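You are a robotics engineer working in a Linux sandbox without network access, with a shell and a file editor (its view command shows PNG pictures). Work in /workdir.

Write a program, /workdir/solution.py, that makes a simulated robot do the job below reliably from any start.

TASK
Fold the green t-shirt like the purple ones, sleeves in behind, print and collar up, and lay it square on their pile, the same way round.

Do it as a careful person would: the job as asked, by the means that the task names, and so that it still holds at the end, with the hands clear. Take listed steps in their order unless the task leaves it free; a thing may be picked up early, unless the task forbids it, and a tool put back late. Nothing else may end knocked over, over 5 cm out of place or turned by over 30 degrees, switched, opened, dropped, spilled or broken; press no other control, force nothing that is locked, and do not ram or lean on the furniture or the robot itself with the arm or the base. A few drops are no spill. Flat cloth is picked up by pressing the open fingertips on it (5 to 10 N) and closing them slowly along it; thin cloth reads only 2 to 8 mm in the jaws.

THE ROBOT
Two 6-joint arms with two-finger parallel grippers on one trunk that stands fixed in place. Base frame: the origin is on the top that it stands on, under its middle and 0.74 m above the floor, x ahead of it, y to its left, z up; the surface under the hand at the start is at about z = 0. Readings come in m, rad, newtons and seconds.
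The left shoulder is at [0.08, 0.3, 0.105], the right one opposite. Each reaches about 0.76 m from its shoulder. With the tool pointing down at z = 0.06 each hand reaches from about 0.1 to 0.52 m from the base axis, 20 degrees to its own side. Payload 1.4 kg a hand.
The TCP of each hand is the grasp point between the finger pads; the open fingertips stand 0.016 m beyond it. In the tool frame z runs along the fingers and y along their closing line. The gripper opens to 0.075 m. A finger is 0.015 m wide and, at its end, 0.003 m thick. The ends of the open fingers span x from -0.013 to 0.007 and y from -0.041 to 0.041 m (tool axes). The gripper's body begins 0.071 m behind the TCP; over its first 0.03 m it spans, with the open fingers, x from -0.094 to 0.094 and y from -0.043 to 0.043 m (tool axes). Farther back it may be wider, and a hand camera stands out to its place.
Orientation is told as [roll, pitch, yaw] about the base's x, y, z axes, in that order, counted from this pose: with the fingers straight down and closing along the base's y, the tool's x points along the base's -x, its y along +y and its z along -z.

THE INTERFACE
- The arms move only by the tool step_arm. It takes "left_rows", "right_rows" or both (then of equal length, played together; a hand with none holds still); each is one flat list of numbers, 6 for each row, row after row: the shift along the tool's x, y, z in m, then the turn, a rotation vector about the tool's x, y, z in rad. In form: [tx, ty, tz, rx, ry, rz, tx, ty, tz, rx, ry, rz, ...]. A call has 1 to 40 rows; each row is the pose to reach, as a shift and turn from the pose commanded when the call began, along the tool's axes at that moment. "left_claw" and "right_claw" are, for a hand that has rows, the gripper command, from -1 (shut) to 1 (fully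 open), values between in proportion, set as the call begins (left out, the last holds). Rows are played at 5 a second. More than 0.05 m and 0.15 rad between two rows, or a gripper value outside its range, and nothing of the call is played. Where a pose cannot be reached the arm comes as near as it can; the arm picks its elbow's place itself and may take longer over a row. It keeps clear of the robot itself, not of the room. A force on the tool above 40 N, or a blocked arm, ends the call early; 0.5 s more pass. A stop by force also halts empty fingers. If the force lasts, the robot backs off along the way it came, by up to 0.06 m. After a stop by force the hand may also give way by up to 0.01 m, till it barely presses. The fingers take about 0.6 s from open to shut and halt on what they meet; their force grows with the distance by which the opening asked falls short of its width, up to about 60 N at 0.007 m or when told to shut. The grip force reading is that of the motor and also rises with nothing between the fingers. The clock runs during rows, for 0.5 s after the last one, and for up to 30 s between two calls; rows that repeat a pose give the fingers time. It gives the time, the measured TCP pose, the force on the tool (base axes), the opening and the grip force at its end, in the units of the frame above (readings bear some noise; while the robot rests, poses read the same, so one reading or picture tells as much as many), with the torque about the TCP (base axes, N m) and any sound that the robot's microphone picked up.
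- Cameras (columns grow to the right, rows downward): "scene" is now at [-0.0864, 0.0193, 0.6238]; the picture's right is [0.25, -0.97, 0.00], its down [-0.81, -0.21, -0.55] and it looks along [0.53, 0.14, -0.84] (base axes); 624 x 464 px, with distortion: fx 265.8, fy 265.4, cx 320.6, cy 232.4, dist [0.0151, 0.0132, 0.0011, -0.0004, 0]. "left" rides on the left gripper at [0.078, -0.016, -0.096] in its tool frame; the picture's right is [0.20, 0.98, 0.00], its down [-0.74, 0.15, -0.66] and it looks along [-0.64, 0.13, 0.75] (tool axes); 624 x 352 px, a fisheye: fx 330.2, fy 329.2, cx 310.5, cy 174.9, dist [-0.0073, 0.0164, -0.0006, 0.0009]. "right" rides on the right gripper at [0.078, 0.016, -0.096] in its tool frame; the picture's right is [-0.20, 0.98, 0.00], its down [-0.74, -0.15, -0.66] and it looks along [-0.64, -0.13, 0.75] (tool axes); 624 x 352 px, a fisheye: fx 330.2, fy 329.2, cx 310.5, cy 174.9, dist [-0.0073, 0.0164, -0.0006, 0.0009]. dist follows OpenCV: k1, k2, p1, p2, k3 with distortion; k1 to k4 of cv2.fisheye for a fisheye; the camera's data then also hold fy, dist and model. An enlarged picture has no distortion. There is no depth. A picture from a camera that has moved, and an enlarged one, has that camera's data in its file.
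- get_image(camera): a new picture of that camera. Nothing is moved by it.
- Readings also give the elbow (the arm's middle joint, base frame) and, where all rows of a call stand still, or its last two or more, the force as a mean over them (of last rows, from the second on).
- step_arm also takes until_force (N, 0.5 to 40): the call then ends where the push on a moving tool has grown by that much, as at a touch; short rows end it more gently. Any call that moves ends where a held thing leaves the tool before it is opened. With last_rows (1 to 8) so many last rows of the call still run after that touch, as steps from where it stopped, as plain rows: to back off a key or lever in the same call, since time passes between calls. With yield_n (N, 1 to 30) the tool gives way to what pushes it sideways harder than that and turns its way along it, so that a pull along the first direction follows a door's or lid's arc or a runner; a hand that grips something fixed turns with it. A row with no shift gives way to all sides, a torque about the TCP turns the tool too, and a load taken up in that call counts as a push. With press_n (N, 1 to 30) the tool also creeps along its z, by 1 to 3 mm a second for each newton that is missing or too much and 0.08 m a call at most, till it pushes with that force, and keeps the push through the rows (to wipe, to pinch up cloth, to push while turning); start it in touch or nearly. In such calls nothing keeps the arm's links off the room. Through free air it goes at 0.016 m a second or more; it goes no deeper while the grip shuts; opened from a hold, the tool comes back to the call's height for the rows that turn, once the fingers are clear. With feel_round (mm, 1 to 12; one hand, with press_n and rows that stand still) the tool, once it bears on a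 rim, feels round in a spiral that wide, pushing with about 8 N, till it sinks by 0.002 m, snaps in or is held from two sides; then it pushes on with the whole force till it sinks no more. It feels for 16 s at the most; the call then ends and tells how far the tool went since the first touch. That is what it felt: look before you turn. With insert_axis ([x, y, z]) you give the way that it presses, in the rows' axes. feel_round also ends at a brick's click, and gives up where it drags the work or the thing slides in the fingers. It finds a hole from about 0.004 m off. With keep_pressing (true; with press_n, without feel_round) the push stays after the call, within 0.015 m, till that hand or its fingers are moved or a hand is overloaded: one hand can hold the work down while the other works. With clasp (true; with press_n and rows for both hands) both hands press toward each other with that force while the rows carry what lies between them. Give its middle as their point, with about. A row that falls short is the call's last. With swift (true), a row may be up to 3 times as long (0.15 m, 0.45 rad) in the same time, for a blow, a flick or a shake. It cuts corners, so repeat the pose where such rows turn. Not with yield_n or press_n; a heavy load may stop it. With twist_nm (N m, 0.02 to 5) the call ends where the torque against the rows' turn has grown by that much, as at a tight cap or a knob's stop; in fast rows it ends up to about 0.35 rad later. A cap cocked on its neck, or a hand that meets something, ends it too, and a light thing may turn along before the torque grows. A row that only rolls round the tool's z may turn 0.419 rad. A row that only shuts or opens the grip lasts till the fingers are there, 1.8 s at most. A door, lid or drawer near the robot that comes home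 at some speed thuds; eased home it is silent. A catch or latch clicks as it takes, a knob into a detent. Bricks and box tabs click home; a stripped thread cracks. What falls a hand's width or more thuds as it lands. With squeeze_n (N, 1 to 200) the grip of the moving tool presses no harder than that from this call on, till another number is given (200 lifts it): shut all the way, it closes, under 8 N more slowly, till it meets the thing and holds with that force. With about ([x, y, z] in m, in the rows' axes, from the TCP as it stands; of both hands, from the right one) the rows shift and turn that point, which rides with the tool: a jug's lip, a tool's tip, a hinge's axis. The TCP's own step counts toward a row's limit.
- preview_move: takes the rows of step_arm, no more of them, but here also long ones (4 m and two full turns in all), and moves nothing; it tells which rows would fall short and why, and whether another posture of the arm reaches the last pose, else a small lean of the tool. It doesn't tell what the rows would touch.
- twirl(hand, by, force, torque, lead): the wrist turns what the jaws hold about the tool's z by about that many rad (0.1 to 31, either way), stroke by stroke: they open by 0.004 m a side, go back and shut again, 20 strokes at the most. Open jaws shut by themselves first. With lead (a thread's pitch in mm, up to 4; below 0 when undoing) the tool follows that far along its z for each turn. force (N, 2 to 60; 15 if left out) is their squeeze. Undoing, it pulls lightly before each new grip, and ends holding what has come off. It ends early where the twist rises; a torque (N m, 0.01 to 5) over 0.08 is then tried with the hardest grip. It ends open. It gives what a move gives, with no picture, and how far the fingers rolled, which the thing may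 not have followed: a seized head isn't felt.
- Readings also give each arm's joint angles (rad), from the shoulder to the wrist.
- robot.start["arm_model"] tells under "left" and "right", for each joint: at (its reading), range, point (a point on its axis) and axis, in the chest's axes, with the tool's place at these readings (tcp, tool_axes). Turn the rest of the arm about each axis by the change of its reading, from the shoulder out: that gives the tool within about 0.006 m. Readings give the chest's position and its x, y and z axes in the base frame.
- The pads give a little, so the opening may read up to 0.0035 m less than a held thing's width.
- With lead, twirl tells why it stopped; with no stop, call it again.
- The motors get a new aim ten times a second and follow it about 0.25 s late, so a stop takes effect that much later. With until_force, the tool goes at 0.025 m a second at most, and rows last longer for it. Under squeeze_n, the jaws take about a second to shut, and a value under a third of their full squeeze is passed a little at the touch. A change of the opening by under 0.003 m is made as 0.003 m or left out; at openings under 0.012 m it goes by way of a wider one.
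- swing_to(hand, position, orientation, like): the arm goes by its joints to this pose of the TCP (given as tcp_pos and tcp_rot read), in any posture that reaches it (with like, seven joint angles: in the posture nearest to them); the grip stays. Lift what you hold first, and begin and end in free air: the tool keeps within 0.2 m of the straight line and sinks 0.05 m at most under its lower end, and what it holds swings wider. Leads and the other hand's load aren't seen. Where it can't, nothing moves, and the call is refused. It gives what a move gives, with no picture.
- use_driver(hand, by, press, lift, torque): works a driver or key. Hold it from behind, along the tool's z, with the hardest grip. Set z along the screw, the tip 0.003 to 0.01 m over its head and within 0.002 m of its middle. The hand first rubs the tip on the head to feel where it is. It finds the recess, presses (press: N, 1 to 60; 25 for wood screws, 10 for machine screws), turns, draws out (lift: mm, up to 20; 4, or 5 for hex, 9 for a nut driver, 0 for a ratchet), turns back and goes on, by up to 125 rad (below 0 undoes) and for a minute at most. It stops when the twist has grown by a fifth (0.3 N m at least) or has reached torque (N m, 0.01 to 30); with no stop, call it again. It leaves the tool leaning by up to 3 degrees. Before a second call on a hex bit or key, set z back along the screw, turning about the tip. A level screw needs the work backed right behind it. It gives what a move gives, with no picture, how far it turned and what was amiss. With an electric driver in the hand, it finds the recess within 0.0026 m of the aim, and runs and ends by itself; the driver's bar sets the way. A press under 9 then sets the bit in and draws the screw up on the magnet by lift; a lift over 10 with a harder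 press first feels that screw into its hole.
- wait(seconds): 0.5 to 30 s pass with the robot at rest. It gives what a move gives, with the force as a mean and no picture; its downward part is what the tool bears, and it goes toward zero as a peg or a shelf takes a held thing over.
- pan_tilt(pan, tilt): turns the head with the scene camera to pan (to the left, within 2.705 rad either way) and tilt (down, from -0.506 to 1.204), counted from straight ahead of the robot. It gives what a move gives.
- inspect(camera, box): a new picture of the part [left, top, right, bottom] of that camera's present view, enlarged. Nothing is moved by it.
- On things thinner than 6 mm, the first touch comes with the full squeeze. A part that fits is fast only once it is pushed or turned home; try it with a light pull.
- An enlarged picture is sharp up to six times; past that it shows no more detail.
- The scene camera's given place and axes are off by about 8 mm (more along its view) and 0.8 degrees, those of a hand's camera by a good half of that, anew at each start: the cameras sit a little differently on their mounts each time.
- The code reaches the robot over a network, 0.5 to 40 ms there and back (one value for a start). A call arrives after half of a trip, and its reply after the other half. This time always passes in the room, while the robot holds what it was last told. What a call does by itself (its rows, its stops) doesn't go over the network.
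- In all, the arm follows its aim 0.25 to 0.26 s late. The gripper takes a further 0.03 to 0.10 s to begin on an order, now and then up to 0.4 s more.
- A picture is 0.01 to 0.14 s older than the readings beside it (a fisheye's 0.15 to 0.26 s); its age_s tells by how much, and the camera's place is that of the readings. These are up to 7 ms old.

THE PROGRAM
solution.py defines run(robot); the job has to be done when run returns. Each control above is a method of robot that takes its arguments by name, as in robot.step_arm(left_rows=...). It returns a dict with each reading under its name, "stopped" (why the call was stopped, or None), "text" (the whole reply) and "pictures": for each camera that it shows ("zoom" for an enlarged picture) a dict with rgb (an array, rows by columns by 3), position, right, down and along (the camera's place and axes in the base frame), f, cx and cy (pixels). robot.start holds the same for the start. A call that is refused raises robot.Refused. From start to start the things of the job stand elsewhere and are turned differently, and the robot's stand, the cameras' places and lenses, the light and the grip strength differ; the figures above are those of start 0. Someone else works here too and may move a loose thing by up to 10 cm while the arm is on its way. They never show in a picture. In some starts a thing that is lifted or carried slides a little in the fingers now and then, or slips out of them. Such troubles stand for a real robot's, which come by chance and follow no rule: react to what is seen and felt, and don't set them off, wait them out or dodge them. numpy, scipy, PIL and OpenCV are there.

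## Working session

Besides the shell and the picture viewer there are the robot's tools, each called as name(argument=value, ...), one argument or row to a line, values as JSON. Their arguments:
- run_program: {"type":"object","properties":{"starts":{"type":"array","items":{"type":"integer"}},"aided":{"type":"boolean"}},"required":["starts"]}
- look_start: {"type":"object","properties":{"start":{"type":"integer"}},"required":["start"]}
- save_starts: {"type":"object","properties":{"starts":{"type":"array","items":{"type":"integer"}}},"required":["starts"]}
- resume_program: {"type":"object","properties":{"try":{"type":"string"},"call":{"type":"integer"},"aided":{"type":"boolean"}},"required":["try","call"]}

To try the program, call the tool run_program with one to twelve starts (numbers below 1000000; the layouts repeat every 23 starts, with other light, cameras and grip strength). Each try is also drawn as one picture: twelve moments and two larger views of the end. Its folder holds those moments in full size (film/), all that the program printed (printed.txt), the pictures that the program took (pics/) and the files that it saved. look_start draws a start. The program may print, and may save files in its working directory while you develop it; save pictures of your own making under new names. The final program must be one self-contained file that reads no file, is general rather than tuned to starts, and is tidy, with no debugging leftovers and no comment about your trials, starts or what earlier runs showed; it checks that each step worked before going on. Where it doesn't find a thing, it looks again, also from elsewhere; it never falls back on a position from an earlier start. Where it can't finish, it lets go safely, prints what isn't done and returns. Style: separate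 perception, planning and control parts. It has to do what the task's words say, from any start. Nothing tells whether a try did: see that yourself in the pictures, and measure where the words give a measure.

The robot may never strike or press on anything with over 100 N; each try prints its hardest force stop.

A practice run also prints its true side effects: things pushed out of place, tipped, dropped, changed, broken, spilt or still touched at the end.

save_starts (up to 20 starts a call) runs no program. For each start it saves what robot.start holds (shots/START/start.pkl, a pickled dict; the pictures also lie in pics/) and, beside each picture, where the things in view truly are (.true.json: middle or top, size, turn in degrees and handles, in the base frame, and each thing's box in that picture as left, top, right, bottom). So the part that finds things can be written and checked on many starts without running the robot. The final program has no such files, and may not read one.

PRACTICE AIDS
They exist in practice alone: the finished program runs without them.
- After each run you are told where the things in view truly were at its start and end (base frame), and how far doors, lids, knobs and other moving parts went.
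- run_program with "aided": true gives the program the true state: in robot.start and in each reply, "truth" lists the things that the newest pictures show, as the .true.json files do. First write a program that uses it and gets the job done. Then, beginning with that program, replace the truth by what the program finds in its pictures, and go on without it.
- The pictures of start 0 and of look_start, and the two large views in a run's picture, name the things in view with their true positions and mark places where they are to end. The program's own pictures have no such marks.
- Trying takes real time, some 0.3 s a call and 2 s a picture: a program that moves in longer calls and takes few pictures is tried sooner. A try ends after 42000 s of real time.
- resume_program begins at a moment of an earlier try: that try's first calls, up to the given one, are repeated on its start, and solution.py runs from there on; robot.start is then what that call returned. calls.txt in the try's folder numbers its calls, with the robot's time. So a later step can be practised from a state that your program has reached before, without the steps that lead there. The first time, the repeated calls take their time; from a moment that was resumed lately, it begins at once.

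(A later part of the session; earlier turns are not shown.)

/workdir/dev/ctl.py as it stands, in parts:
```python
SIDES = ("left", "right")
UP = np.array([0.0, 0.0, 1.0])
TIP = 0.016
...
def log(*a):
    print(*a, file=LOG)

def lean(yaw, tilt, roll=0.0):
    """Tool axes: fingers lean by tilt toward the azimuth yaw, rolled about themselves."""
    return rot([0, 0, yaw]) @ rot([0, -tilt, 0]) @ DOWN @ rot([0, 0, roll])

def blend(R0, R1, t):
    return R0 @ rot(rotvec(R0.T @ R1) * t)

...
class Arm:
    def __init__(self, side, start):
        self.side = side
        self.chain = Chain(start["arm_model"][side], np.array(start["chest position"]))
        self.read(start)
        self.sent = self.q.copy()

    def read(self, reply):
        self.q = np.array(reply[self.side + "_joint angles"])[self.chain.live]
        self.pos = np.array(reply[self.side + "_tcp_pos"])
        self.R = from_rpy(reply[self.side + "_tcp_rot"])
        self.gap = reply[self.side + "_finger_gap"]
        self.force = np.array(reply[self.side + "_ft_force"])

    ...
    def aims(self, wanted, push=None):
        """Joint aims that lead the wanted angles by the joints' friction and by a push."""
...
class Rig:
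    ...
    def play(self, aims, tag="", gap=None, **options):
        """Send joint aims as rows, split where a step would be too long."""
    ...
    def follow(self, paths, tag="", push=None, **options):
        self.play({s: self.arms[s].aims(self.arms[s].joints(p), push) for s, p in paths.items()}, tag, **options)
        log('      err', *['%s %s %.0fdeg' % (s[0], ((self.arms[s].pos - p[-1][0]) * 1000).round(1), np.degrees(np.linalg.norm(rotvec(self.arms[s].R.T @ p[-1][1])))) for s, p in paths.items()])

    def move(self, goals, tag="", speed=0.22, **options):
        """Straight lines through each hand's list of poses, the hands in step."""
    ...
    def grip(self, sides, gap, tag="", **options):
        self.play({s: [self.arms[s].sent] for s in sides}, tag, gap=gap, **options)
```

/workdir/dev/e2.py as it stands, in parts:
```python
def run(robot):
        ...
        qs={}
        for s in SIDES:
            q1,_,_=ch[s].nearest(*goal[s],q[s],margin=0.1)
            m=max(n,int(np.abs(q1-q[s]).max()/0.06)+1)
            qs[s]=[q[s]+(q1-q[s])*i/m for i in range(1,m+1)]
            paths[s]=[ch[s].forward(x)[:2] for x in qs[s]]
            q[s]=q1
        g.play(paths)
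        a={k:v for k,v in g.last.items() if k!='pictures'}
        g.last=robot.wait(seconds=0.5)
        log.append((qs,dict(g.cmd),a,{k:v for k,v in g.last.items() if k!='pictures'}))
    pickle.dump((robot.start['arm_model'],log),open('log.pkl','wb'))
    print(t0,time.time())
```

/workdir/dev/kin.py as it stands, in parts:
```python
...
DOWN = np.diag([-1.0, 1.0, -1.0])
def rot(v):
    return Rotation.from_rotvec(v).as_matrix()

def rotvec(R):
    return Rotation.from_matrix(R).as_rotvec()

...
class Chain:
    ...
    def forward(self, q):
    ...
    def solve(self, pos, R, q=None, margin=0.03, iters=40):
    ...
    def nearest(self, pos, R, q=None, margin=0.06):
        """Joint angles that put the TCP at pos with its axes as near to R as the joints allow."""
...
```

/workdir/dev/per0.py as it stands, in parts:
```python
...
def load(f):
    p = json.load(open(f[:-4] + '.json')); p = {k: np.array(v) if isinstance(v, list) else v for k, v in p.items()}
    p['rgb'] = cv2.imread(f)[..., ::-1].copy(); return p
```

run_program(
  starts=[0,1],
)

```text
start 0: the program ran to its end; ended at 46 s after 36 calls; force stops 0; side effects: none; picture: runs/007_start0/film.png
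truly, at the start (base frame, m): green t-shirt middle [0.311, 0.027, 0.002], its own corners (two of the hem, then the upper outer ends) [[0.586, 0.185, 0.002], [0.554, -0.178, 0.003], [0.16, -0.235, 0.003], [0.209, 0.311, 0.003]], the middle of its top edge [0.088, 0.047, 0.002], 100% lying open; folded purple t-shirt middle [0.46, 0.408, 0.031], turned 89.0 degrees; folded purple t-shirt middle [0.454, 0.401, 0.01], turned 87.0 degrees
truly, at the end (base frame, m): green t-shirt middle [0.311, 0.027, 0.002], its own corners (two of the hem, then the upper outer ends) [[0.586, 0.185, 0.002], [0.554, -0.178, 0.003], [0.16, -0.235, 0.003], [0.209, 0.311, 0.003]], the middle of its top edge [0.088, 0.047, 0.002], 100% lying open; folded purple t-shirt middle [0.46, 0.408, 0.031], turned 89.0 degrees; folded purple t-shirt middle [0.454, 0.401, 0.01], turned 87.0 degrees

start 1: the program ran to its end; ended at 45 s after 36 calls; force stops 0; side effects: none; picture: runs/007_start1/film.png
truly, at the start (base frame, m): green t-shirt middle [0.33, 0.027, 0.002], its own corners (two of the hem, then the upper outer ends) [[0.588, 0.212, 0.002], [0.591, -0.153, 0.003], [0.205, -0.248, 0.003], [0.201, 0.301, 0.003]], the middle of its top edge [0.106, 0.025, 0.002], 100% lying open; folded purple t-shirt middle [0.408, 0.405, 0.031], turned 99.0 degrees; folded purple t-shirt middle [0.403, 0.398, 0.01], turned 96.0 degrees
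truly, at the end (base frame, m): green t-shirt middle [0.33, 0.027, 0.002], its own corners (two of the hem, then the upper outer ends) [[0.588, 0.212, 0.002], [0.591, -0.153, 0.003], [0.205, -0.248, 0.003], [0.201, 0.301, 0.003]], the middle of its top edge [0.106, 0.025, 0.002], 100% lying open; folded purple t-shirt middle [0.408, 0.405, 0.031], turned 99.0 degrees; folded purple t-shirt middle [0.403, 0.398, 0.01], turned 96.0 degrees
```

```bash
cd /workdir/runs; cat 007_start0/log.txt; grep -A1 -E 'above|corr|down' 007_start1/log.txt | grep err
```

```text
above t=2.0  | r [0.2324, -0.3833, 0.0292] lead [-5, 13, 9, -40, 13, -12] F [0.2, 1.3, 4.0] gap 0.0304
      err r [-7.7  3.7 -1.8] 2deg
corr t=2.7  | r [0.2404, -0.3869, 0.0273] lead [-5, -14, 11, -14, 1, -9] F [5.0, -1.1, 1.0] gap 0.0304
      err r [ 0.3  0.1 -0.7] 0deg
down t=3.6  | r [0.2361, -0.3847, 0.0161] lead [-5, 27, 8, -27, 0, -6] F [-1.0, 1.8, 7.2] gap 0.0304
      err r [-4.   2.3  0.1] 1deg
push 3 t=4.8  | r [0.2363, -0.3841, 0.0159] lead [-4, 26, 23, -33, 0, 0] F [-0.1, 0.6, 7.5] gap 0.0304
push 6 t=5.9  | r [0.2363, -0.3842, 0.0157] lead [0, 35, 27, -47, 0, 0] F [0.8, -0.1, 12.2] gap 0.0304
push 10 t=7.0  | r [0.2363, -0.384, 0.0155] lead [0, 44, 38, -64, 0, 0] F [1.1, 0.0, 16.3] gap 0.0304
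push 15 t=8.2  | r [0.2364, -0.3841, 0.0152] lead [0, 53, 50, -89, -1, 0] F [-0.5, -0.1, 21.2] gap 0.0300
push 20 t=9.3  | r [0.2359, -0.3839, 0.0146] lead [0, 63, 61, -112, -1, 0] F [-2.2, 0.4, 25.1] gap 0.0300
up t=10.4  | r [0.2477, -0.3896, 0.0889] lead [-7, -14, -7, 42, -2, 1] F [1.2, 1.3, -2.4] gap 0.0304
      err r [ 7.6 -2.6  2.9] 2deg
above t=12.4  | r [0.3701, -0.4498, 0.0308] lead [-5, 13, 24, -49, -4, -6] F [-0.3, 1.0, 3.0] gap 0.0304
      err r [-5.1  2.4 -0.2] 2deg
corr t=13.3  | r [0.3763, -0.4526, 0.0293] lead [-3, -17, 27, -25, -3, 8] F [5.4, -2.7, 2.1] gap 0.0304
      err r [ 1.1 -0.4  1.3] 0deg
down t=14.3  | r [0.3745, -0.4518, 0.0171] lead [-1, 20, 23, -31, 3, 9] F [-1.1, 0.2, 3.8] gap 0.0304
      err r [-0.7  0.4  1.1] 0deg
push 3 t=15.4  | r [0.3753, -0.4511, 0.0162] lead [-2, 32, 22, -21, 0, 0] F [0.2, -0.3, 5.3] gap 0.0304
push 6 t=16.5  | r [0.3753, -0.4509, 0.0158] lead [0, 46, 32, -30, 1, 0] F [0.8, -0.2, 9.9] gap 0.0304
push 10 t=17.7  | r [0.3754, -0.4507, 0.0153] lead [-2, 61, 43, -40, 0, 0] F [-5.4, 1.8, 12.0] gap 0.0304
push 15 t=18.8  | r [0.3753, -0.4505, 0.0148] lead [0, 84, 56, -50, -2, 0] F [-0.3, -1.1, 18.3] gap 0.0300
push 20 t=19.9  | r [0.3749, -0.4505, 0.0144] lead [0, 104, 68, -62, 0, 1] F [-0.6, -0.6, 22.6] gap 0.0300
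up t=21.3  | r [0.3829, -0.4552, 0.0892] lead [-6, -20, -5, 40, -2, -15] F [1.4, 0.7, -2.0] gap 0.0304
      err r [ 7.7 -3.   3.2] 2deg
above t=23.2  | r [0.5023, -0.5142, 0.0275] lead [-5, 27, 0, -38, -3, -10] F [0.0, 0.0, 2.8] gap 0.0304
      err r [-7.9  3.3 -3.5] 2deg
corr t=24.1  | r [0.5094, -0.5173, 0.0301] lead [-3, 26, -14, -26, -4, 1] F [-11.4, 5.3, -0.2] gap 0.0304
      err r [-0.8  0.2  2.1] 0deg
down t=25.0  | r [0.5081, -0.5168, 0.0183] lead [-1, 30, 11, -24, -5, 2] F [-0.5, 0.3, 3.2] gap 0.0304
      err r [-2.1  0.7  2.3] 0deg
push 3 t=26.2  | r [0.5086, -0.5165, 0.0172] lead [0, 38, 23, 40, 0, 0] F [-0.4, 0.1, 5.5] gap 0.0304
push 6 t=27.3  | r [0.5086, -0.5156, 0.0164] lead [-1, 58, 39, 49, 0, 0] F [-0.5, 0.3, 8.7] gap 0.0304
push 10 t=28.6  | r [0.5084, -0.5152, 0.0155] lead [-2, 81, 52, 71, -2, 0] F [3.1, -1.6, 14.4] gap 0.0304
push 15 t=30.2  | r [0.5069, -0.5147, 0.0143] lead [2, 109, 72, 93, 0, 1] F [-2.1, 1.2, 17.0] gap 0.0304
push 20 t=31.9  | r [0.5036, -0.5149, 0.0114] lead [1, 139, 84, 115, -1, 0] F [-2.7, 1.5, 21.7] gap 0.0300
up t=33.5  | r [0.5177, -0.5206, 0.0831] lead [2, -6, -12, 51, -2, 1] F [-4.1, 1.2, -3.5] gap 0.0304
      err r [ 7.5 -3.1 -2.9] 1deg
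above t=35.0  | r [0.5772, -0.5492, 0.0338] lead [-3, -20, 32, -62, -5, 4] F [7.1, -3.6, 2.1] gap 0.0304
      err r [-5.1  3.1  2.8] 1deg
corr t=35.8  | r [0.5827, -0.5524, 0.0323] lead [-5, -2, 27, -28, -13, 12] F [6.6, -3.6, 2.3] gap 0.0304
      err r [ 0.4 -0.1  4.3] 0deg
down t=36.7  | r [0.5818, -0.5521, 0.0204] lead [-3, 28, 20, -29, -4, 10] F [-1.0, 0.4, 4.1] gap 0.0304
      err r [-0.5  0.2  4.4] 0deg
push 3 t=37.8  | r [0.5716, -0.5462, 0.0023] lead [-1, 25, 11, 25, 0, 0] F [-3.6, 1.2, 2.4] gap 0.0304
push 6 t=39.0  | r [0.5637, -0.5411, -0.0136] lead [-2, 46, 24, 60, 0, 0] F [4.8, -1.4, 7.2] gap 0.0300
push 10 t=40.3  | r [0.5657, -0.5412, -0.0216] lead [-2, 73, 55, 111, 0, 7] F [-2.6, 2.4, 9.0] gap 0.0300
push 15 t=42.0  | r [0.5694, -0.5406, -0.0308] lead [-5, 102, 76, 160, 0, 19] F [5.7, -1.9, 13.8] gap 0.0300
push 20 t=44.0  | r [0.5728, -0.5368, -0.0428] lead [-11, 139, 88, 201, -3, 25] F [3.6, -0.8, 19.0] gap 0.0304
up t=45.9  | r [0.5949, -0.5551, 0.0822] lead [-10, -14, 21, 52, 15, 17] F [-1.0, 2.5, -1.2] gap 0.0304
      err r [12.6 -2.8 -3.8] 2deg
      err r [-7.1  2.5 -1.3] 2deg
      err r [-1.4 -0.  -1.3] 0deg
      err r [-4.5  1.6 -0.2] 1deg
      err r [-7.1  5.2 -0.8] 2deg
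      err r [-1.4  0.9  0.7] 0deg
      err r [-2.   1.   1.1] 0deg
      err r [-7.6  3.6 -4.3] 2deg
      err r [-1.   2.9  0.2] 1deg
      err r [-3.4  1.1  3.7] 1deg
      err r [-5.2  2.6  6.8] 1deg
      err r [-1.6  0.6  1.2] 0deg
      err r [-0.6  2.7  5.2] 1deg
```

```bash
cd /workdir/dev; cat > exp.py <<'EOF'

NECKS = [(0.088,0.047),(0.106,0.025),(0.093,-0.005),(0.077,0.047),(0.081,-0.033),(0.101,0.018),(0.084,0.036),(0.081,0.028),(0.092,0.043),(0.094,0.024),(0.144,-0.384),(0.102,-0.05),(0.087,-0.013),(0.084,0.043),(0.075,-0.033),(0.094,0.059),(0.094,0.014),(0.093,-0.028),(0.087,0.073),(0.088,-0.01),(0.088,0.063),(0.078,-0.027),(0.099,0.03)]
rad = math.radians
def green(r):
    return [t for t in r['truth'] if 'green' in t['name']][0]
def layout(robot):
    n = np.array(green(robot.start)['neck'][:2])
    return int(np.argmin([np.linalg.norm(n - x) for x in NECKS]))
class Frame:
    def __init__(self, origin, yaw):
        self.o = np.r_[origin[:2], 0.0]; self.yaw = yaw
        self.u = np.array([math.cos(yaw), math.sin(yaw), 0]); self.v = np.array([-math.sin(yaw), math.cos(yaw), 0])
    def at(self, u, v, z=0.0):
        return self.o + u * self.u + v * self.v + z * UP
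    def local(self, p):
        d = np.array(p) - self.o
        return np.array([d @ self.u, d @ self.v, d[2]])
def truth_frame(r):
    t = green(r); c = np.array(t['own_corners']); n = np.array(t['neck']); h = (c[0] + c[1]) / 2
    return Frame(n, math.atan2(h[1] - n[1], h[0] - n[0]))
def look(g, tag, F=None, box=(0.0, 0.66, -0.36, 0.40)):
    c = g.scene
    P = np.array([[x, y, 0] for x in box[:2] for y in box[2:]]) - c['position']
    z = P @ c['along']; u = c['cx'] + c['f'] * (P @ c['right']) / z; v = c['cy'] + c['f'] * (P @ c['down']) / z
    r = g.robot.inspect(camera='scene', box=[int(max(0, u.min())), int(max(0, v.min())), int(min(623, u.max())), int(min(463, v.max()))])
    if 'truth' in r:
        t = [t for t in r['truth'] if 'green' in t['name']]
        if t and F is not None:
            t = t[0]; log('LOOK', tag, 'own', [F.local(p).round(3).tolist() for p in t['own_corners']], 'neck', F.local(t['neck']).round(3), 'top', t['top_z'])
    return r
def head(g, pan, tilt):
    g.robot.pan_tilt(pan=pan, tilt=tilt)
    g.scene = g.robot.get_image(camera='scene')['pictures']['scene']
def least_tilt(arm, p, yaw, roll=0.0, lo=0.0):
    for t in np.arange(lo, 1.5, 0.04):
        R = lean(yaw, t, roll)
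        q, pp, Rq = arm.chain.nearest(p, R)
        if np.linalg.norm(pp - p) < 0.002 and np.linalg.norm(rotvec(R.T @ Rq)) < 0.02 and q[2] > 0.62: return t
    log('NO TILT', p, yaw); return 0.7
def pinch(g, grasps, gap=0.026, force=6.0, inward=None, tag=''):
    """grasps: side -> (fingertip point, R)"""
    tcp = {s: (p - TIP * R[:, 2], R) for s, (p, R) in grasps.items()}
    g.move({s: [(p + 0.07 * UP, R), (p + 0.018 * UP, R)] for s, (p, R) in tcp.items()}, tag + ' above', gap=gap)
    g.move({s: [(p + 0.010 * UP, R)] for s, (p, R) in tcp.items()}, tag + ' corr')
    g.move({s: [(p - 0.003 * UP, R)] for s, (p, R) in tcp.items()}, tag + ' down', speed=0.04)
    g.play({s: g.arms[s].aims([g.arms[s].q], -force * UP) for s in tcp}, tag + ' push')
    g.grip(list(tcp), 0.0, tag + ' shut', squeeze_n=60)
def arc(g, ends, heights, n, tag, turn=None):
    """ends: side -> (fingertip point, R)"""
    paths = {}
    for s, (p1, R1) in ends.items():
        a = g.arms[s]; p0 = a.pos + TIP * a.R[:, 2]; path = []
        for i in range(1, n + 1):
            t = i / n; w = (1 - math.cos(math.pi * t)) / 2
            R = blend(a.R, R1, t) if turn is None or s not in turn else turn[s](t)
            path.append((p0 + (p1 - p0) * w + heights[s] * math.sin(math.pi * t) * UP - TIP * R[:, 2], R))
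        paths[s] = path + [path[-1]]
    g.follow(paths, tag)
def release(g, sides, gap=0.03, tag='', shift=np.zeros(3)):
    g.grip(sides, gap, tag + ' open', squeeze_n=200)
    g.move({s: [(g.arms[s].pos + 0.03 * UP + shift, g.arms[s].R), (g.arms[s].pos + 0.08 * UP + shift, g.arms[s].R)] for s in sides}, tag + ' up')
def park(g):
    g.move({'left': [(np.array([0.36, 0.36, 0.15]), lean(0.1, 0.2))], 'right': [(np.array([0.33, -0.40, 0.13]), lean(-0.3, 0.2))]}, 'park')
def side_fold(g, F, sg, V):
    near, far = ('left', 'right') if sg > 0 else ('right', 'left')
    half = 0.1075; gap = V['gap']; inset = 0.004
    hem = F.at(0.484 - 0.025, sg * (0.1825 - inset))
    e = np.array([0.5, 0.866]); nrm = np.array([0.866, -0.5])
    su, sv = np.array([0.100, 0.278]) - 0.025 * e + inset * nrm
    slv = F.at(su, sg * sv)
    yaw_s = F.yaw + sg * rad(60)
    th = least_tilt(g.arms[near], hem + TIP * UP, F.yaw); ts = least_tilt(g.arms[far], slv + TIP * UP, yaw_s)
    log('tilts', np.degrees([th, ts]))
    g.move({near: [(hem + 0.11 * UP, lean(F.yaw, th))], far: [(np.array([0.28, -sg * 0.1, 0.12]), lean(yaw_s * 0.7, 0.3))]}, 'go', gap=gap)
    pinch(g, {near: (hem, lean(F.yaw, th)), far: (slv, lean(yaw_s, ts))}, gap)
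    look(g, 'pinched', F)
    m = V['short']
    hem1 = F.at(0.484 - 0.025, sg * (2 * half - (0.1825 - inset) + m), 0.008)
    slv1 = F.at(su, sg * (2 * half - sv + m), 0.010 if V['first'] == sg else 0.016)
    yaw1 = yaw_s - sg * V['turn']
    th1 = least_tilt(g.arms[near], hem1 + TIP * UP, F.yaw)
    turn = {far: lambda t: rot([0, 0, 0]) @ lean(yaw_s, ts * (1 - t), sg * V['turn'] * t)}
    arc(g, {near: (hem1, lean(F.yaw, th1)), far: (slv1, None)}, {near: V['k'] * 0.071, far: V['k'] * (sv - half)}, 14, 'fold', turn)
    look(g, 'folded', F)
    release(g, SIDES)
    park(g)
    look(g, 'side done', F)
def half_A(g, F, V):
    gr = {}
    for s, sg in (('left', 1), ('right', -1)):
        gr[s] = (F.at(0.003 + 0.006, sg * 0.088), lean(F.yaw, V['scoop'], sg * math.pi / 2))
    g.move({s: [(F.at(0.1, sg * 0.16, 0.11), gr[s][1])] for s, sg in (('left', 1), ('right', -1))}, 'go')
    pinch(g, gr, V['gap'])
    look(g, 'pinched', F)
    ends = {s: (F.at(0.484 - 0.02, sg * 0.088, 0.02), lean(F.yaw, 0.5, sg * math.pi / 2)) for s, sg in (('left', 1), ('right', -1))}
    arc(g, ends, {s: 0.14 for s in SIDES}, 20, 'half')
    look(g, 'folded', F)
    release(g, SIDES)
    park(g)
    look(g, 'half done', F)
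def half_B(g, F, V):
    gr = {}
    for s, sg in (('left', 1), ('right', -1)):
        p = F.at(0.484 - 0.02, sg * (0.1075 - 0.006))
        gr[s] = (p, lean(F.yaw, least_tilt(g.arms[s], p + TIP * UP, F.yaw)))
    pinch(g, gr, V['gap'] + 0.006)
    look(g, 'pinched', F)
    ends = {s: (F.at(0.025, sg * 0.1015, 0.02), lean(F.yaw, 0.5)) for s, sg in (('left', 1), ('right', -1))}
    arc(g, ends, {s: 0.14 for s in SIDES}, 20, 'half')
    look(g, 'folded', F)
    release(g, SIDES)
    park(g)
    look(g, 'half done', F)
EOF
cat > e4.py <<'EOF'
def run(robot):
    import time; t0 = time.time()
    g = Rig(robot); k = layout(robot); F = truth_frame(robot.start)
    V = dict(gap=0.026, k=0.7, turn=rad(100), short=0.008, first=-1, half='A', scoop=0.0)
    V.update({0: {}, 1: dict(half='B'), 2: dict(turn=0, scoop=0.4), 3: dict(turn=0, half='B'), 4: dict(k=0.5, scoop=0.4), 5: dict(k=0.9, half='B'), 6: dict(gap=0.04), 7: dict(gap=0.018, half='B')}[k])
    log(k, V)
    head(g, 0.0, 1.0)
    for sg in (V['first'], -V['first']):
        side_fold(g, F, sg, V)
    (half_A if V['half'] == 'A' else half_B)(g, F, V)
    print(time.time() - t0)
EOF
cat kin.py ctl.py exp.py e4.py > ../solution.py
cat > fake.py <<'EOF'
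"""Kinematic stand-in for the robot: checks rows, reach and code paths offline."""
import pickle, json, sys, math, numpy as np, importlib.util, os
sys.path.insert(0,'/workdir/dev')
from kin import *
class Fake:
    class Refused(Exception): pass
    def __init__(self,k):
        self.start=pickle.load(open(f'/workdir/shots/{k}/start.pkl','rb'))
        self.truth=json.load(open(f'/workdir/shots/{k}/pics/000_scene.true.json'))['things']; self.start['truth']=self.truth
        self.ch={s:Chain(self.start['arm_model'][s],np.array(self.start['chest position'])) for s in('left','right')}
        self.q={s:c.at.copy() for s,c in self.ch.items()}; self.cmd=dict(self.q); self.t=0; self.gap={'left':.075,'right':.075}
    def reply(self):
        r=dict(stopped=None,text='',clock=self.t,truth=self.truth,pictures=dict(self.start['pictures'],zoom=self.start['pictures']['scene']))
        for s,c in self.ch.items():
            p,R=c.forward(self.q[s])[:2]
            r[s+'_tcp_pos']=p.round(4).tolist(); r[s+'_tcp_rot']=Rotation.from_matrix(R@DOWN).as_euler('xyz').tolist()
            r[s+'_joint angles']=np.insert(self.q[s],2,0).tolist(); r[s+'_finger_gap']=max(self.gap[s],0.003); r[s+'_ft_force']=[0,0,0]
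        return r
    def step_arm(self,**a):
        PL=np.array([0.005, 0.022, 0.016, 0.019, 0.015, 0.012])
        for s,c in self.ch.items():
            if s+'_rows' not in a: continue
            rows=np.array(a[s+'_rows']).reshape(-1,6); n=len(rows); assert n<=40
            if s+'_claw' in a: self.gap[s]=(a[s+'_claw']+1)*0.0375
            p0,R0=c.forward(self.cmd[s])[:2]; pp,RR=p0,R0
            for w in rows:
                p,R=p0+R0@w[:3],R0@rot(w[3:])
                k=3 if a.get('swift') else 1
                assert np.linalg.norm(p-pp)<=0.05*k and np.linalg.norm(rotvec(R.T@RR))<=0.15*k,'step'
                pp,RR=p,R
                self.cmd[s],e=c.solve(p,R,self.cmd[s],margin=0.0)
                if e>0.002: print('short',s,p.round(3),round(e,3))
                q=np.clip(self.q[s],self.cmd[s]-PL,self.cmd[s]+PL)
                pq,Rq=c.forward(q)[:2]
                if (pq+0.016*Rq[:,2])[2]>-0.003: self.q[s]=q
        self.t+=n*0.2+0.5
        return self.reply()
    def pan_tilt(self,**a): return self.reply()
    get_image=inspect=wait=pan_tilt
if __name__=='__main__':
    os.chdir('/tmp')
    for k in map(int,sys.argv[1:]):
        spec=importlib.util.spec_from_file_location('sol','/workdir/solution.py'); m=importlib.util.module_from_spec(spec); spec.loader.exec_module(m)
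        f=Fake(k); m.run(f); print(k,'sim time',f.t)
EOF
python3 fake.py 0 1 2 3 4 5 6 7; grep -E 'err|tilt|TILT' /tmp/log.txt | awk '/[0-9][0-9]deg|ilt|ILT/'
```

```text
0.9470551013946533
0 sim time 53.4
0.9404118061065674
1 sim time 50.699999999999996
0.8949766159057617
2 sim time 54.199999999999996
0.8208305835723877
3 sim time 50.10000000000001
0.8351778984069824
4 sim time 54.000000000000014
0.8699855804443359
5 sim time 50.900000000000006
0.8230977058410645
6 sim time 53.00000000000001
0.8444311618804932
7 sim time 50.5
tilts [ 6.87549354 20.62648062]
      err r [-4.8 -1.3 -0.2] 13deg l [ 0.  -0.2  0.2] 0deg
tilts [11.4591559  32.08563653]
```

run_program(
  starts=[0,1,2,3,4,5,6,7],
  aided=true,
)

```text
start 0: the program crashed; ended at 27 s after 19 calls; force stops 0; side effects: none; picture: runs/008_start0/film.png
truly, at the start (base frame, m): green t-shirt middle [0.311, 0.027, 0.002], its own corners (two of the hem, then the upper outer ends) [[0.586, 0.185, 0.002], [0.554, -0.178, 0.003], [0.16, -0.235, 0.003], [0.209, 0.311, 0.003]], the middle of its top edge [0.088, 0.047, 0.002], 100% lying open; folded purple t-shirt middle [0.46, 0.408, 0.031], turned 89.0 degrees; folded purple t-shirt middle [0.454, 0.401, 0.01], turned 87.0 degrees
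truly, at the end (base frame, m): green t-shirt middle [0.311, 0.027, 0.002], its own corners (two of the hem, then the upper outer ends) [[0.586, 0.185, 0.002], [0.554, -0.178, 0.003], [0.16, -0.235, 0.003], [0.209, 0.311, 0.003]], the middle of its top edge [0.088, 0.047, 0.002], 100% lying open; folded purple t-shirt middle [0.455, 0.4, 0.01], turned 87.0 degrees; folded purple t-shirt middle [0.463, 0.403, 0.031], turned 89.0 degrees
Traceback (most recent call last):
  File "solution.py", line 313, in run
    side_fold(g, F, sg, V)
    ~~~~~~~~~^^^^^^^^^^^^^
  File "solution.py", line 266, in side_fold
    pinch(g, {near: (hem, lean(F.yaw, th)), far: (slv, lean(yaw_s, ts))}, gap)
    ~~~~~^^^^^^^^^^^^^^^^^^^^^^^^^^^^^^^^^^^^^^^^^^^^^^^^^^^^^^^^^^^^^^^^^^^^^
  File "solution.py", line 236, in pinch
    g.move({s: [(p - 0.003 * UP, R)] for s, (p, R) in tcp.items()}, tag + ' down', speed=0.04)
    ~~~~~~^^^^^^^^^^^^^^^^^^^^^^^^^^^^^^^^^^^^^^^^^^^^^^^^^^^^^^^^^^^^^^^^^^^^^^^^^^^^^^^^^^^^
  File "solution.py", line 188, in move
    self.follow(paths, tag, **options)
    ~~~~~~~~~~~^^^^^^^^^^^^^^^^^^^^^^^
  File "solution.py", line 173, in follow
    self.play({s: self.arms[s].aims(self.arms[s].joints(p), push) for s, p in paths.items()}, tag, **options)
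    ~~~~~~~~~^^^^^^^^^^^^^^^^^^^^^^^^^^^^^^^^^^^^^^^^^^^^^^^^^^^^^^^^^^^^^^^^^^^^^^^^^^^^^^^^^^^^^^^^^^^^^^^^
  File "solution.py", line 166, in play
    self.last = r = self.robot.step_arm(**call)
                    ~~~~~~~~~~~~~~~~~~~^^^^^^^^
Refused: row 3 steps farther than a row can; nothing moved

start 1: the program crashed; ended at 22 s after 20 calls; force stops 1, the hardest at 42 N; side effects: night pile was pushed out of place; picture: runs/008_start1/film.png
truly, at the start (base frame, m): green t-shirt middle [0.33, 0.027, 0.002], its own corners (two of the hem, then the upper outer ends) [[0.588, 0.212, 0.002], [0.591, -0.153, 0.003], [0.205, -0.248, 0.003], [0.201, 0.301, 0.003]], the middle of its top edge [0.106, 0.025, 0.002], 100% lying open; folded purple t-shirt middle [0.408, 0.405, 0.031], turned 99.0 degrees; folded purple t-shirt middle [0.403, 0.398, 0.01], turned 96.0 degrees
truly, at the end (base frame, m): green t-shirt middle [0.33, 0.027, 0.002], its own corners (two of the hem, then the upper outer ends) [[0.588, 0.212, 0.002], [0.591, -0.153, 0.003], [0.205, -0.248, 0.003], [0.201, 0.301, 0.003]], the middle of its top edge [0.106, 0.025, 0.002], 100% lying open; folded purple t-shirt middle [0.421, 0.381, 0.01], turned 98.0 degrees; folded purple t-shirt middle [0.489, 0.345, 0.031], turned 98.0 degrees
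Traceback (most recent call last):
  File "solution.py", line 313, in run
    side_fold(g, F, sg, V)
    ~~~~~~~~~^^^^^^^^^^^^^
  File "solution.py", line 266, in side_fold
    pinch(g, {near: (hem, lean(F.yaw, th)), far: (slv, lean(yaw_s, ts))}, gap)
    ~~~~~^^^^^^^^^^^^^^^^^^^^^^^^^^^^^^^^^^^^^^^^^^^^^^^^^^^^^^^^^^^^^^^^^^^^^
  File "solution.py", line 236, in pinch
    g.move({s: [(p - 0.003 * UP, R)] for s, (p, R) in tcp.items()}, tag + ' down', speed=0.04)
    ~~~~~~^^^^^^^^^^^^^^^^^^^^^^^^^^^^^^^^^^^^^^^^^^^^^^^^^^^^^^^^^^^^^^^^^^^^^^^^^^^^^^^^^^^^
  File "solution.py", line 188, in move
    self.follow(paths, tag, **options)
    ~~~~~~~~~~~^^^^^^^^^^^^^^^^^^^^^^^
  File "solution.py", line 173, in follow
    self.play({s: self.arms[s].aims(self.arms[s].joints(p), push) for s, p in paths.items()}, tag, **options)
    ~~~~~~~~~^^^^^^^^^^^^^^^^^^^^^^^^^^^^^^^^^^^^^^^^^^^^^^^^^^^^^^^^^^^^^^^^^^^^^^^^^^^^^^^^^^^^^^^^^^^^^^^^
  File "solution.py", line 166, in play
    self.last = r = self.robot.step_arm(**call)
                    ~~~~~~~~~~~~~~~~~~~^^^^^^^^
Refused: row 1 steps farther than a row can; nothing moved

start 2: the program crashed; ended at 38 s after 26 calls; force stops 0; side effects: night pile was pushed out of place; picture: runs/008_start2/film.png
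truly, at the start (base frame, m): green t-shirt middle [0.317, -0.022, 0.002], its own corners (two of the hem, then the upper outer ends) [[0.589, 0.14, 0.002], [0.562, -0.223, 0.003], [0.169, -0.286, 0.003], [0.211, 0.261, 0.003]], the middle of its top edge [0.093, -0.005, 0.002], 100% lying open; folded purple t-shirt middle [0.393, 0.363, 0.031], turned 89.0 degrees; folded purple t-shirt middle [0.387, 0.357, 0.01], turned 86.0 degrees
truly, at the end (base frame, m): green t-shirt middle [0.312, -0.039, 0.003], its own corners (two of the hem, then the upper outer ends) [[0.569, 0.144, 0.002], [0.563, -0.222, 0.002], [0.17, -0.287, 0.002], [0.178, 0.196, 0.001]], the middle of its top edge [0.097, -0.011, 0.002], 95% lying open; folded purple t-shirt middle [0.468, 0.281, 0.031], turned 98.0 degrees; folded purple t-shirt middle [0.395, 0.349, 0.01], turned 86.0 degrees
Traceback (most recent call last):
  File "solution.py", line 313, in run
    side_fold(g, F, sg, V)
    ~~~~~~~~~^^^^^^^^^^^^^
  File "solution.py", line 276, in side_fold
    release(g, SIDES)
    ~~~~~~~^^^^^^^^^^
  File "solution.py", line 252, in release
    g.move({s: [(g.arms[s].pos + 0.03 * UP + shift, g.arms[s].R), (g.arms[s].pos + 0.08 * UP + shift, g.arms[s].R)] for s in sides}, tag + ' up')
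    ~~~~~~^^^^^^^^^^^^^^^^^^^^^^^^^^^^^^^^^^^^^^^^^^^^^^^^^^^^^^^^^^^^^^^^^^^^^^^^^^^^^^^^^^^^^^^^^^^^^^^^^^^^^^^^^^^^^^^^^^^^^^^^^^^^^^^^^^^^^^^
  File "solution.py", line 188, in move
    self.follow(paths, tag, **options)
    ~~~~~~~~~~~^^^^^^^^^^^^^^^^^^^^^^^
  File "solution.py", line 173, in follow
    self.play({s: self.arms[s].aims(self.arms[s].joints(p), push) for s, p in paths.items()}, tag, **options)
    ~~~~~~~~~^^^^^^^^^^^^^^^^^^^^^^^^^^^^^^^^^^^^^^^^^^^^^^^^^^^^^^^^^^^^^^^^^^^^^^^^^^^^^^^^^^^^^^^^^^^^^^^^
  File "solution.py", line 166, in play
    self.last = r = self.robot.step_arm(**call)
                    ~~~~~~~~~~~~~~~~~~~^^^^^^^^
Refused: row 1 steps farther than a row can; nothing moved

start 3: the program crashed; ended at 37 s after 26 calls; force stops 0; side effects: night pile was pushed out of place; picture: runs/008_start3/film.png
truly, at the start (base frame, m): green t-shirt middle [0.299, 0.016, 0.002], its own corners (two of the hem, then the upper outer ends) [[0.581, 0.161, 0.002], [0.531, -0.2, 0.003], [0.136, -0.238, 0.003], [0.211, 0.306, 0.003]], the middle of its top edge [0.077, 0.047, 0.002], 100% lying open; folded purple t-shirt middle [0.432, 0.361, 0.031], turned 83.0 degrees; folded purple t-shirt middle [0.425, 0.356, 0.01], turned 80.0 degrees
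truly, at the end (base frame, m): green t-shirt middle [0.287, -0.004, 0.004], its own corners (two of the hem, then the upper outer ends) [[0.548, 0.168, 0.002], [0.526, -0.196, 0.002], [0.129, -0.228, 0.002], [0.15, 0.222, 0.003]], the middle of its top edge [0.085, 0.002, 0.007], 91% lying open; folded purple t-shirt middle [0.371, 0.476, 0.031], turned 114.0 degrees; folded purple t-shirt middle [0.352, 0.463, 0.01], turned 102.0 degrees
Traceback (most recent call last):
  File "solution.py", line 313, in run
    side_fold(g, F, sg, V)
    ~~~~~~~~~^^^^^^^^^^^^^
  File "solution.py", line 276, in side_fold
    release(g, SIDES)
    ~~~~~~~^^^^^^^^^^
  File "solution.py", line 252, in release
    g.move({s: [(g.arms[s].pos + 0.03 * UP + shift, g.arms[s].R), (g.arms[s].pos + 0.08 * UP + shift, g.arms[s].R)] for s in sides}, tag + ' up')
    ~~~~~~^^^^^^^^^^^^^^^^^^^^^^^^^^^^^^^^^^^^^^^^^^^^^^^^^^^^^^^^^^^^^^^^^^^^^^^^^^^^^^^^^^^^^^^^^^^^^^^^^^^^^^^^^^^^^^^^^^^^^^^^^^^^^^^^^^^^^^^
  File "solution.py", line 188, in move
    self.follow(paths, tag, **options)
    ~~~~~~~~~~~^^^^^^^^^^^^^^^^^^^^^^^
  File "solution.py", line 173, in follow
    self.play({s: self.arms[s].aims(self.arms[s].joints(p), push) for s, p in paths.items()}, tag, **options)
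    ~~~~~~~~~^^^^^^^^^^^^^^^^^^^^^^^^^^^^^^^^^^^^^^^^^^^^^^^^^^^^^^^^^^^^^^^^^^^^^^^^^^^^^^^^^^^^^^^^^^^^^^^^
  File "solution.py", line 166, in play
    self.last = r = self.robot.step_arm(**call)
                    ~~~~~~~~~~~~~~~~~~~^^^^^^^^
Refused: row 1 steps farther than a row can; nothing moved

start 4: the program crashed; ended at 14 s after 10 calls; force stops 0; side effects: none; picture: runs/008_start4/film.png
truly, at the start (base frame, m): green t-shirt middle [0.305, -0.035, 0.002], its own corners (two of the hem, then the upper outer ends) [[0.567, 0.145, 0.002], [0.563, -0.219, 0.003], [0.176, -0.308, 0.003], [0.181, 0.241, 0.003]], the middle of its top edge [0.081, -0.033, 0.002], 100% lying open; folded purple t-shirt middle [0.379, 0.356, 0.031], turned 83.0 degrees; folded purple t-shirt middle [0.372, 0.35, 0.01], turned 80.0 degrees
truly, at the end (base frame, m): green t-shirt middle [0.305, -0.035, 0.002], its own corners (two of the hem, then the upper outer ends) [[0.567, 0.145, 0.002], [0.563, -0.219, 0.003], [0.176, -0.308, 0.003], [0.181, 0.241, 0.003]], the middle of its top edge [0.081, -0.033, 0.002], 100% lying open; folded purple t-shirt middle [0.372, 0.35, 0.01], turned 80.0 degrees; folded purple t-shirt middle [0.379, 0.356, 0.031], turned 83.0 degrees
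Traceback (most recent call last):
  File "solution.py", line 313, in run
    side_fold(g, F, sg, V)
    ~~~~~~~~~^^^^^^^^^^^^^
  File "solution.py", line 274, in side_fold
    arc(g, {near: (hem1, lean(F.yaw, th1)), far: (slv1, None)}, {near: V['k'] * 0.071, far: V['k'] * (sv - half)}, 14, 'fold', turn)
    ~~~^^^^^^^^^^^^^^^^^^^^^^^^^^^^^^^^^^^^^^^^^^^^^^^^^^^^^^^^^^^^^^^^^^^^^^^^^^^^^^^^^^^^^^^^^^^^^^^^^^^^^^^^^^^^^^^^^^^^^^^^^^^^^
  File "solution.py", line 249, in arc
    g.follow(paths, tag)
    ~~~~~~~~^^^^^^^^^^^^
  File "solution.py", line 173, in follow
    self.play({s: self.arms[s].aims(self.arms[s].joints(p), push) for s, p in paths.items()}, tag, **options)
    ~~~~~~~~~^^^^^^^^^^^^^^^^^^^^^^^^^^^^^^^^^^^^^^^^^^^^^^^^^^^^^^^^^^^^^^^^^^^^^^^^^^^^^^^^^^^^^^^^^^^^^^^^
  File "solution.py", line 166, in play
    self.last = r = self.robot.step_arm(**call)
                    ~~~~~~~~~~~~~~~~~~~^^^^^^^^
Refused: row 1 steps farther than a row can; nothing moved

start 5: the program crashed; ended at 23 s after 19 calls; force stops 1, the hardest at 41 N; side effects: night pile was pushed out of place; picture: runs/008_start5/film.png
truly, at the start (base frame, m): green t-shirt middle [0.325, 0.017, 0.002], its own corners (two of the hem, then the upper outer ends) [[0.585, 0.199, 0.002], [0.584, -0.166, 0.003], [0.197, -0.257, 0.003], [0.198, 0.292, 0.003]], the middle of its top edge [0.101, 0.018, 0.002], 100% lying open; folded purple t-shirt middle [0.461, 0.394, 0.031], turned 88.0 degrees; folded purple t-shirt middle [0.455, 0.388, 0.01], turned 86.0 degrees
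truly, at the end (base frame, m): green t-shirt middle [0.325, 0.017, 0.002], its own corners (two of the hem, then the upper outer ends) [[0.585, 0.199, 0.002], [0.584, -0.166, 0.003], [0.197, -0.257, 0.003], [0.198, 0.292, 0.003]], the middle of its top edge [0.101, 0.018, 0.002], 100% lying open; folded purple t-shirt middle [0.455, 0.415, 0.01], turned 79.0 degrees; folded purple t-shirt middle [0.539, 0.351, 0.029], turned 90.0 degrees
Traceback (most recent call last):
  File "solution.py", line 313, in run
    side_fold(g, F, sg, V)
    ~~~~~~~~~^^^^^^^^^^^^^
  File "solution.py", line 266, in side_fold
    pinch(g, {near: (hem, lean(F.yaw, th)), far: (slv, lean(yaw_s, ts))}, gap)
    ~~~~~^^^^^^^^^^^^^^^^^^^^^^^^^^^^^^^^^^^^^^^^^^^^^^^^^^^^^^^^^^^^^^^^^^^^^
  File "solution.py", line 236, in pinch
    g.move({s: [(p - 0.003 * UP, R)] for s, (p, R) in tcp.items()}, tag + ' down', speed=0.04)
    ~~~~~~^^^^^^^^^^^^^^^^^^^^^^^^^^^^^^^^^^^^^^^^^^^^^^^^^^^^^^^^^^^^^^^^^^^^^^^^^^^^^^^^^^^^
  File "solution.py", line 188, in move
    self.follow(paths, tag, **options)
    ~~~~~~~~~~~^^^^^^^^^^^^^^^^^^^^^^^
  File "solution.py", line 173, in follow
    self.play({s: self.arms[s].aims(self.arms[s].joints(p), push) for s, p in paths.items()}, tag, **options)
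    ~~~~~~~~~^^^^^^^^^^^^^^^^^^^^^^^^^^^^^^^^^^^^^^^^^^^^^^^^^^^^^^^^^^^^^^^^^^^^^^^^^^^^^^^^^^^^^^^^^^^^^^^^
  File "solution.py", line 166, in play
    self.last = r = self.robot.step_arm(**call)
                    ~~~~~~~~~~~~~~~~~~~^^^^^^^^
Refused: row 1 steps farther than a row can; nothing moved

start 6: the program crashed; ended at 30 s after 21 calls; force stops 0; side effects: night pile was pushed out of place; night pile is still touched; picture: runs/008_start6/film.png
truly, at the start (base frame, m): green t-shirt middle [0.306, 0.006, 0.002], its own corners (two of the hem, then the upper outer ends) [[0.588, 0.153, 0.002], [0.539, -0.209, 0.003], [0.143, -0.249, 0.003], [0.216, 0.296, 0.003]], the middle of its top edge [0.084, 0.036, 0.002], 100% lying open; folded purple t-shirt middle [0.489, 0.35, 0.031], turned 86.0 degrees; folded purple t-shirt middle [0.483, 0.344, 0.01], turned 84.0 degrees
truly, at the end (base frame, m): green t-shirt middle [0.352, -0.019, 0.003], its own corners (two of the hem, then the upper outer ends) [[0.63, 0.029, -0.022], [0.523, -0.27, 0.002], [0.127, -0.216, 0.002], [0.361, 0.26, 0.003]], the middle of its top edge [0.15, 0.073, 0.002], 94% lying open; folded purple t-shirt middle [0.618, 0.144, 0.015], turned 109.0 degrees; folded purple t-shirt middle [0.495, 0.33, 0.009], turned 90.0 degrees
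Traceback (most recent call last):
  File "solution.py", line 313, in run
    side_fold(g, F, sg, V)
    ~~~~~~~~~^^^^^^^^^^^^^
  File "solution.py", line 266, in side_fold
    pinch(g, {near: (hem, lean(F.yaw, th)), far: (slv, lean(yaw_s, ts))}, gap)
    ~~~~~^^^^^^^^^^^^^^^^^^^^^^^^^^^^^^^^^^^^^^^^^^^^^^^^^^^^^^^^^^^^^^^^^^^^^
  File "solution.py", line 237, in pinch
    g.play({s: g.arms[s].aims([g.arms[s].q], -force * UP) for s in tcp}, tag + ' push')
    ~~~~~~^^^^^^^^^^^^^^^^^^^^^^^^^^^^^^^^^^^^^^^^^^^^^^^^^^^^^^^^^^^^^^^^^^^^^^^^^^^^^
  File "solution.py", line 166, in play
    self.last = r = self.robot.step_arm(**call)
                    ~~~~~~~~~~~~~~~~~~~^^^^^^^^
Refused: row 5 steps farther than a row can; nothing moved

start 7: the program crashed; ended at 25 s after 19 calls; force stops 0; side effects: night tee is still touched; picture: runs/008_start7/film.png
truly, at the start (base frame, m): green t-shirt middle [0.304, 0.017, 0.002], its own corners (two of the hem, then the upper outer ends) [[0.573, 0.187, 0.002], [0.555, -0.177, 0.003], [0.164, -0.251, 0.003], [0.191, 0.298, 0.003]], the middle of its top edge [0.081, 0.028, 0.002], 100% lying open; folded purple t-shirt middle [0.362, 0.417, 0.031], turned 87.0 degrees; folded purple t-shirt middle [0.356, 0.411, 0.01], turned 84.0 degrees
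truly, at the end (base frame, m): green t-shirt middle [0.304, 0.017, 0.002], its own corners (two of the hem, then the upper outer ends) [[0.569, 0.185, 0.002], [0.555, -0.177, 0.003], [0.164, -0.251, 0.002], [0.191, 0.298, 0.002]], the middle of its top edge [0.081, 0.028, 0.002], 100% lying open; folded purple t-shirt middle [0.356, 0.411, 0.01], turned 84.0 degrees; folded purple t-shirt middle [0.362, 0.417, 0.031], turned 87.0 degrees
Traceback (most recent call last):
  File "solution.py", line 313, in run
    side_fold(g, F, sg, V)
    ~~~~~~~~~^^^^^^^^^^^^^
  File "solution.py", line 266, in side_fold
    pinch(g, {near: (hem, lean(F.yaw, th)), far: (slv, lean(yaw_s, ts))}, gap)
    ~~~~~^^^^^^^^^^^^^^^^^^^^^^^^^^^^^^^^^^^^^^^^^^^^^^^^^^^^^^^^^^^^^^^^^^^^^
  File "solution.py", line 236, in pinch
    g.move({s: [(p - 0.003 * UP, R)] for s, (p, R) in tcp.items()}, tag + ' down', speed=0.04)
    ~~~~~~^^^^^^^^^^^^^^^^^^^^^^^^^^^^^^^^^^^^^^^^^^^^^^^^^^^^^^^^^^^^^^^^^^^^^^^^^^^^^^^^^^^^
  File "solution.py", line 188, in move
    self.follow(paths, tag, **options)
    ~~~~~~~~~~~^^^^^^^^^^^^^^^^^^^^^^^
  File "solution.py", line 173, in follow
    self.play({s: self.arms[s].aims(self.arms[s].joints(p), push) for s, p in paths.items()}, tag, **options)
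    ~~~~~~~~~^^^^^^^^^^^^^^^^^^^^^^^^^^^^^^^^^^^^^^^^^^^^^^^^^^^^^^^^^^^^^^^^^^^^^^^^^^^^^^^^^^^^^^^^^^^^^^^^
  File "solution.py", line 166, in play
    self.last = r = self.robot.step_arm(**call)
                    ~~~~~~~~~~~~~~~~~~~^^^^^^^^
Refused: row 1 steps farther than a row can; nothing moved
```

```bash
cd /workdir/runs; cut -c1-520 008_start4/log.txt | head -24; echo; cut -c1-520 008_start0/log.txt | sed -n 3,9p
```

```text
4 {'gap': 0.026, 'k': 0.5, 'turn': 1.7453292519943295, 'short': 0.008, 'first': -1, 'half': 'A', 'scoop': 0.4}
tilts [ 6.87549354 34.37746771]
go t=3.6  | r [0.5311, -0.2174, 0.1133] lead [10, 24, -6, 3, 28, 33] F [-13.4, -3.3, -4.0] gap 0.0261 | l [0.2801, 0.1007, 0.1187] lead [9, -27, 19, -25, 21, 13] F [7.5, -5.3, 2.6] gap 0.0264
      err r [-7.4 -2.1  3.3] 10deg l [ 0.1  0.7 -1.3] 1deg
 above t=5.8  | r [0.5333, -0.2174, 0.0865] lead [4, 104, 75, -96, -35, -100] F [-9.7, -3.3, -2.6] gap 0.0261 | l [0.1945, -0.1728, 0.0926] lead [112, 420, -480, -42, 62, 2] F [-2.3, 13.2, -3.9] gap 0.0264 left hand out of reach, approached as far as the arm can: row 8 (row 8: the arm would meet the other arm; short by 0.031 m and 0.035 rad)
      err r [-3.3 -2.1 52.6] 7deg l [ 29.1 107.4  61.4] 7deg
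 corr t=7.1  | r [0.53, -0.2152, 0.0687] lead [4, 96, 52, -97, -41, -129] F [7.9, 1.4, 2.1] gap 0.0261 | l [0.1899, -0.156, 0.0608] lead [110, 422, -512, -67, 61, -14] F [-2.0, 9.4, -2.7] gap 0.0264
      err r [-6.6  0.1 42.8] 7deg l [ 24.5 124.2  37.6] 12deg
 down t=11.7  | r [0.5333, -0.2165, 0.0534] lead [-1, 95, 42, -85, -51, -129] F [15.1, 3.0, 3.2] gap 0.0261 | l [0.1936, -0.164, 0.0565] lead [112, 440, -519, -60, 59, -13] F [-1.6, 11.6, -1.5] gap 0.0264
      err r [-3.3 -1.2 40.5] 7deg l [ 28.2 116.2  46.3] 9deg
 push t=13.4  | r [0.5276, -0.2169, 0.0754] lead [-2, 86, 69, -74, -23, -101] F [2.9, -0.3, -0.1] gap 0.0261 | l [0.2009, -0.0325, 0.078] lead [129, 312, -213, -200, 20, 24] F [0.0, -7.0, 1.0] gap 0.0264
 shut t=14.3  | r [0.5264, -0.2172, 0.0755] lead [-2, 86, 69, -79, -25, -102] F [-1.3, -1.3, -1.6] gap 0.0000 | l [0.1994, -0.0303, 0.078] lead [129, 312, -213, -210, 23, 24] F [-0.6, -2.8, -0.1] gap 0.0000
LOOK pinched own [[0.485, 0.182, 0.002], [0.484, -0.182, 0.003], [0.097, -0.274, 0.003], [0.098, 0.275, 0.003]] neck [0.    0.    0.002] top 0.007

go t=3.5  | r [0.5165, -0.1736, 0.1112] lead [3, 49, -61, 10, 25, 37] F [-14.6, -4.9, -5.3] gap 0.0261 | l [0.2754, 0.1007, 0.1211] lead [3, -15, 14, -32, 23, -18] F [6.4, -5.8, 4.8] gap 0.0261
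      err r [-12.6  -1.6   1.2] 7deg l [-4.6  0.7  1.1] 1deg
 above t=5.7  | r [0.5349, -0.1696, 0.0927] lead [5, 70, 165, -104, -22, -52] F [-13.4, -3.8, -3.1] gap 0.0261 | l [0.1744, -0.1507, 0.094] lead [73, 311, -343, 17, 20, 19] F [-3.5, 15.5, -5.9] gap 0.0261 left hand out of reach, approached as far as the arm can: row 8 (row 8: the arm would meet the other arm; short by 0.027 m and 0.035 rad)
      err r [ 7.7  2.3 58.8] 7deg l [20.5 59.8 60.6] 4deg
 corr t=7.1  | r [0.5289, -0.1712, 0.0845] lead [6, 106, 94, -92, -29, -73] F [4.9, 0.6, 4.7] gap 0.0261 | l [0.1825, -0.1273, 0.096] lead [103, 400, -401, -3, 14, 17] F [-0.2, 6.1, 1.5] gap 0.0261 left hand out of reach, approached as far as the arm can: row 4 (row 4: the arm would meet the other arm; short by 0.021 m and 0.035 rad)
      err r [ 1.7  0.7 58.6] 6deg l [28.6 83.2 70.6] 6deg
 down t=11.2  | r [0.5309, -0.1718, 0.0693] lead [6, 114, 72, -79, -38, -83] F [5.1, 1.0, 1.7] gap 0.0261 | l [0.1877, -0.1214, 0.0894] lead [117, 431, -426, -3, 10, 8] F [-1.6, 6.8, -1.4] gap 0.0261 left hand out of reach, approached as far as the arm can: row 17 (row 17: the arm would meet the other arm; short by 0.006 m and 0.017 rad)
```

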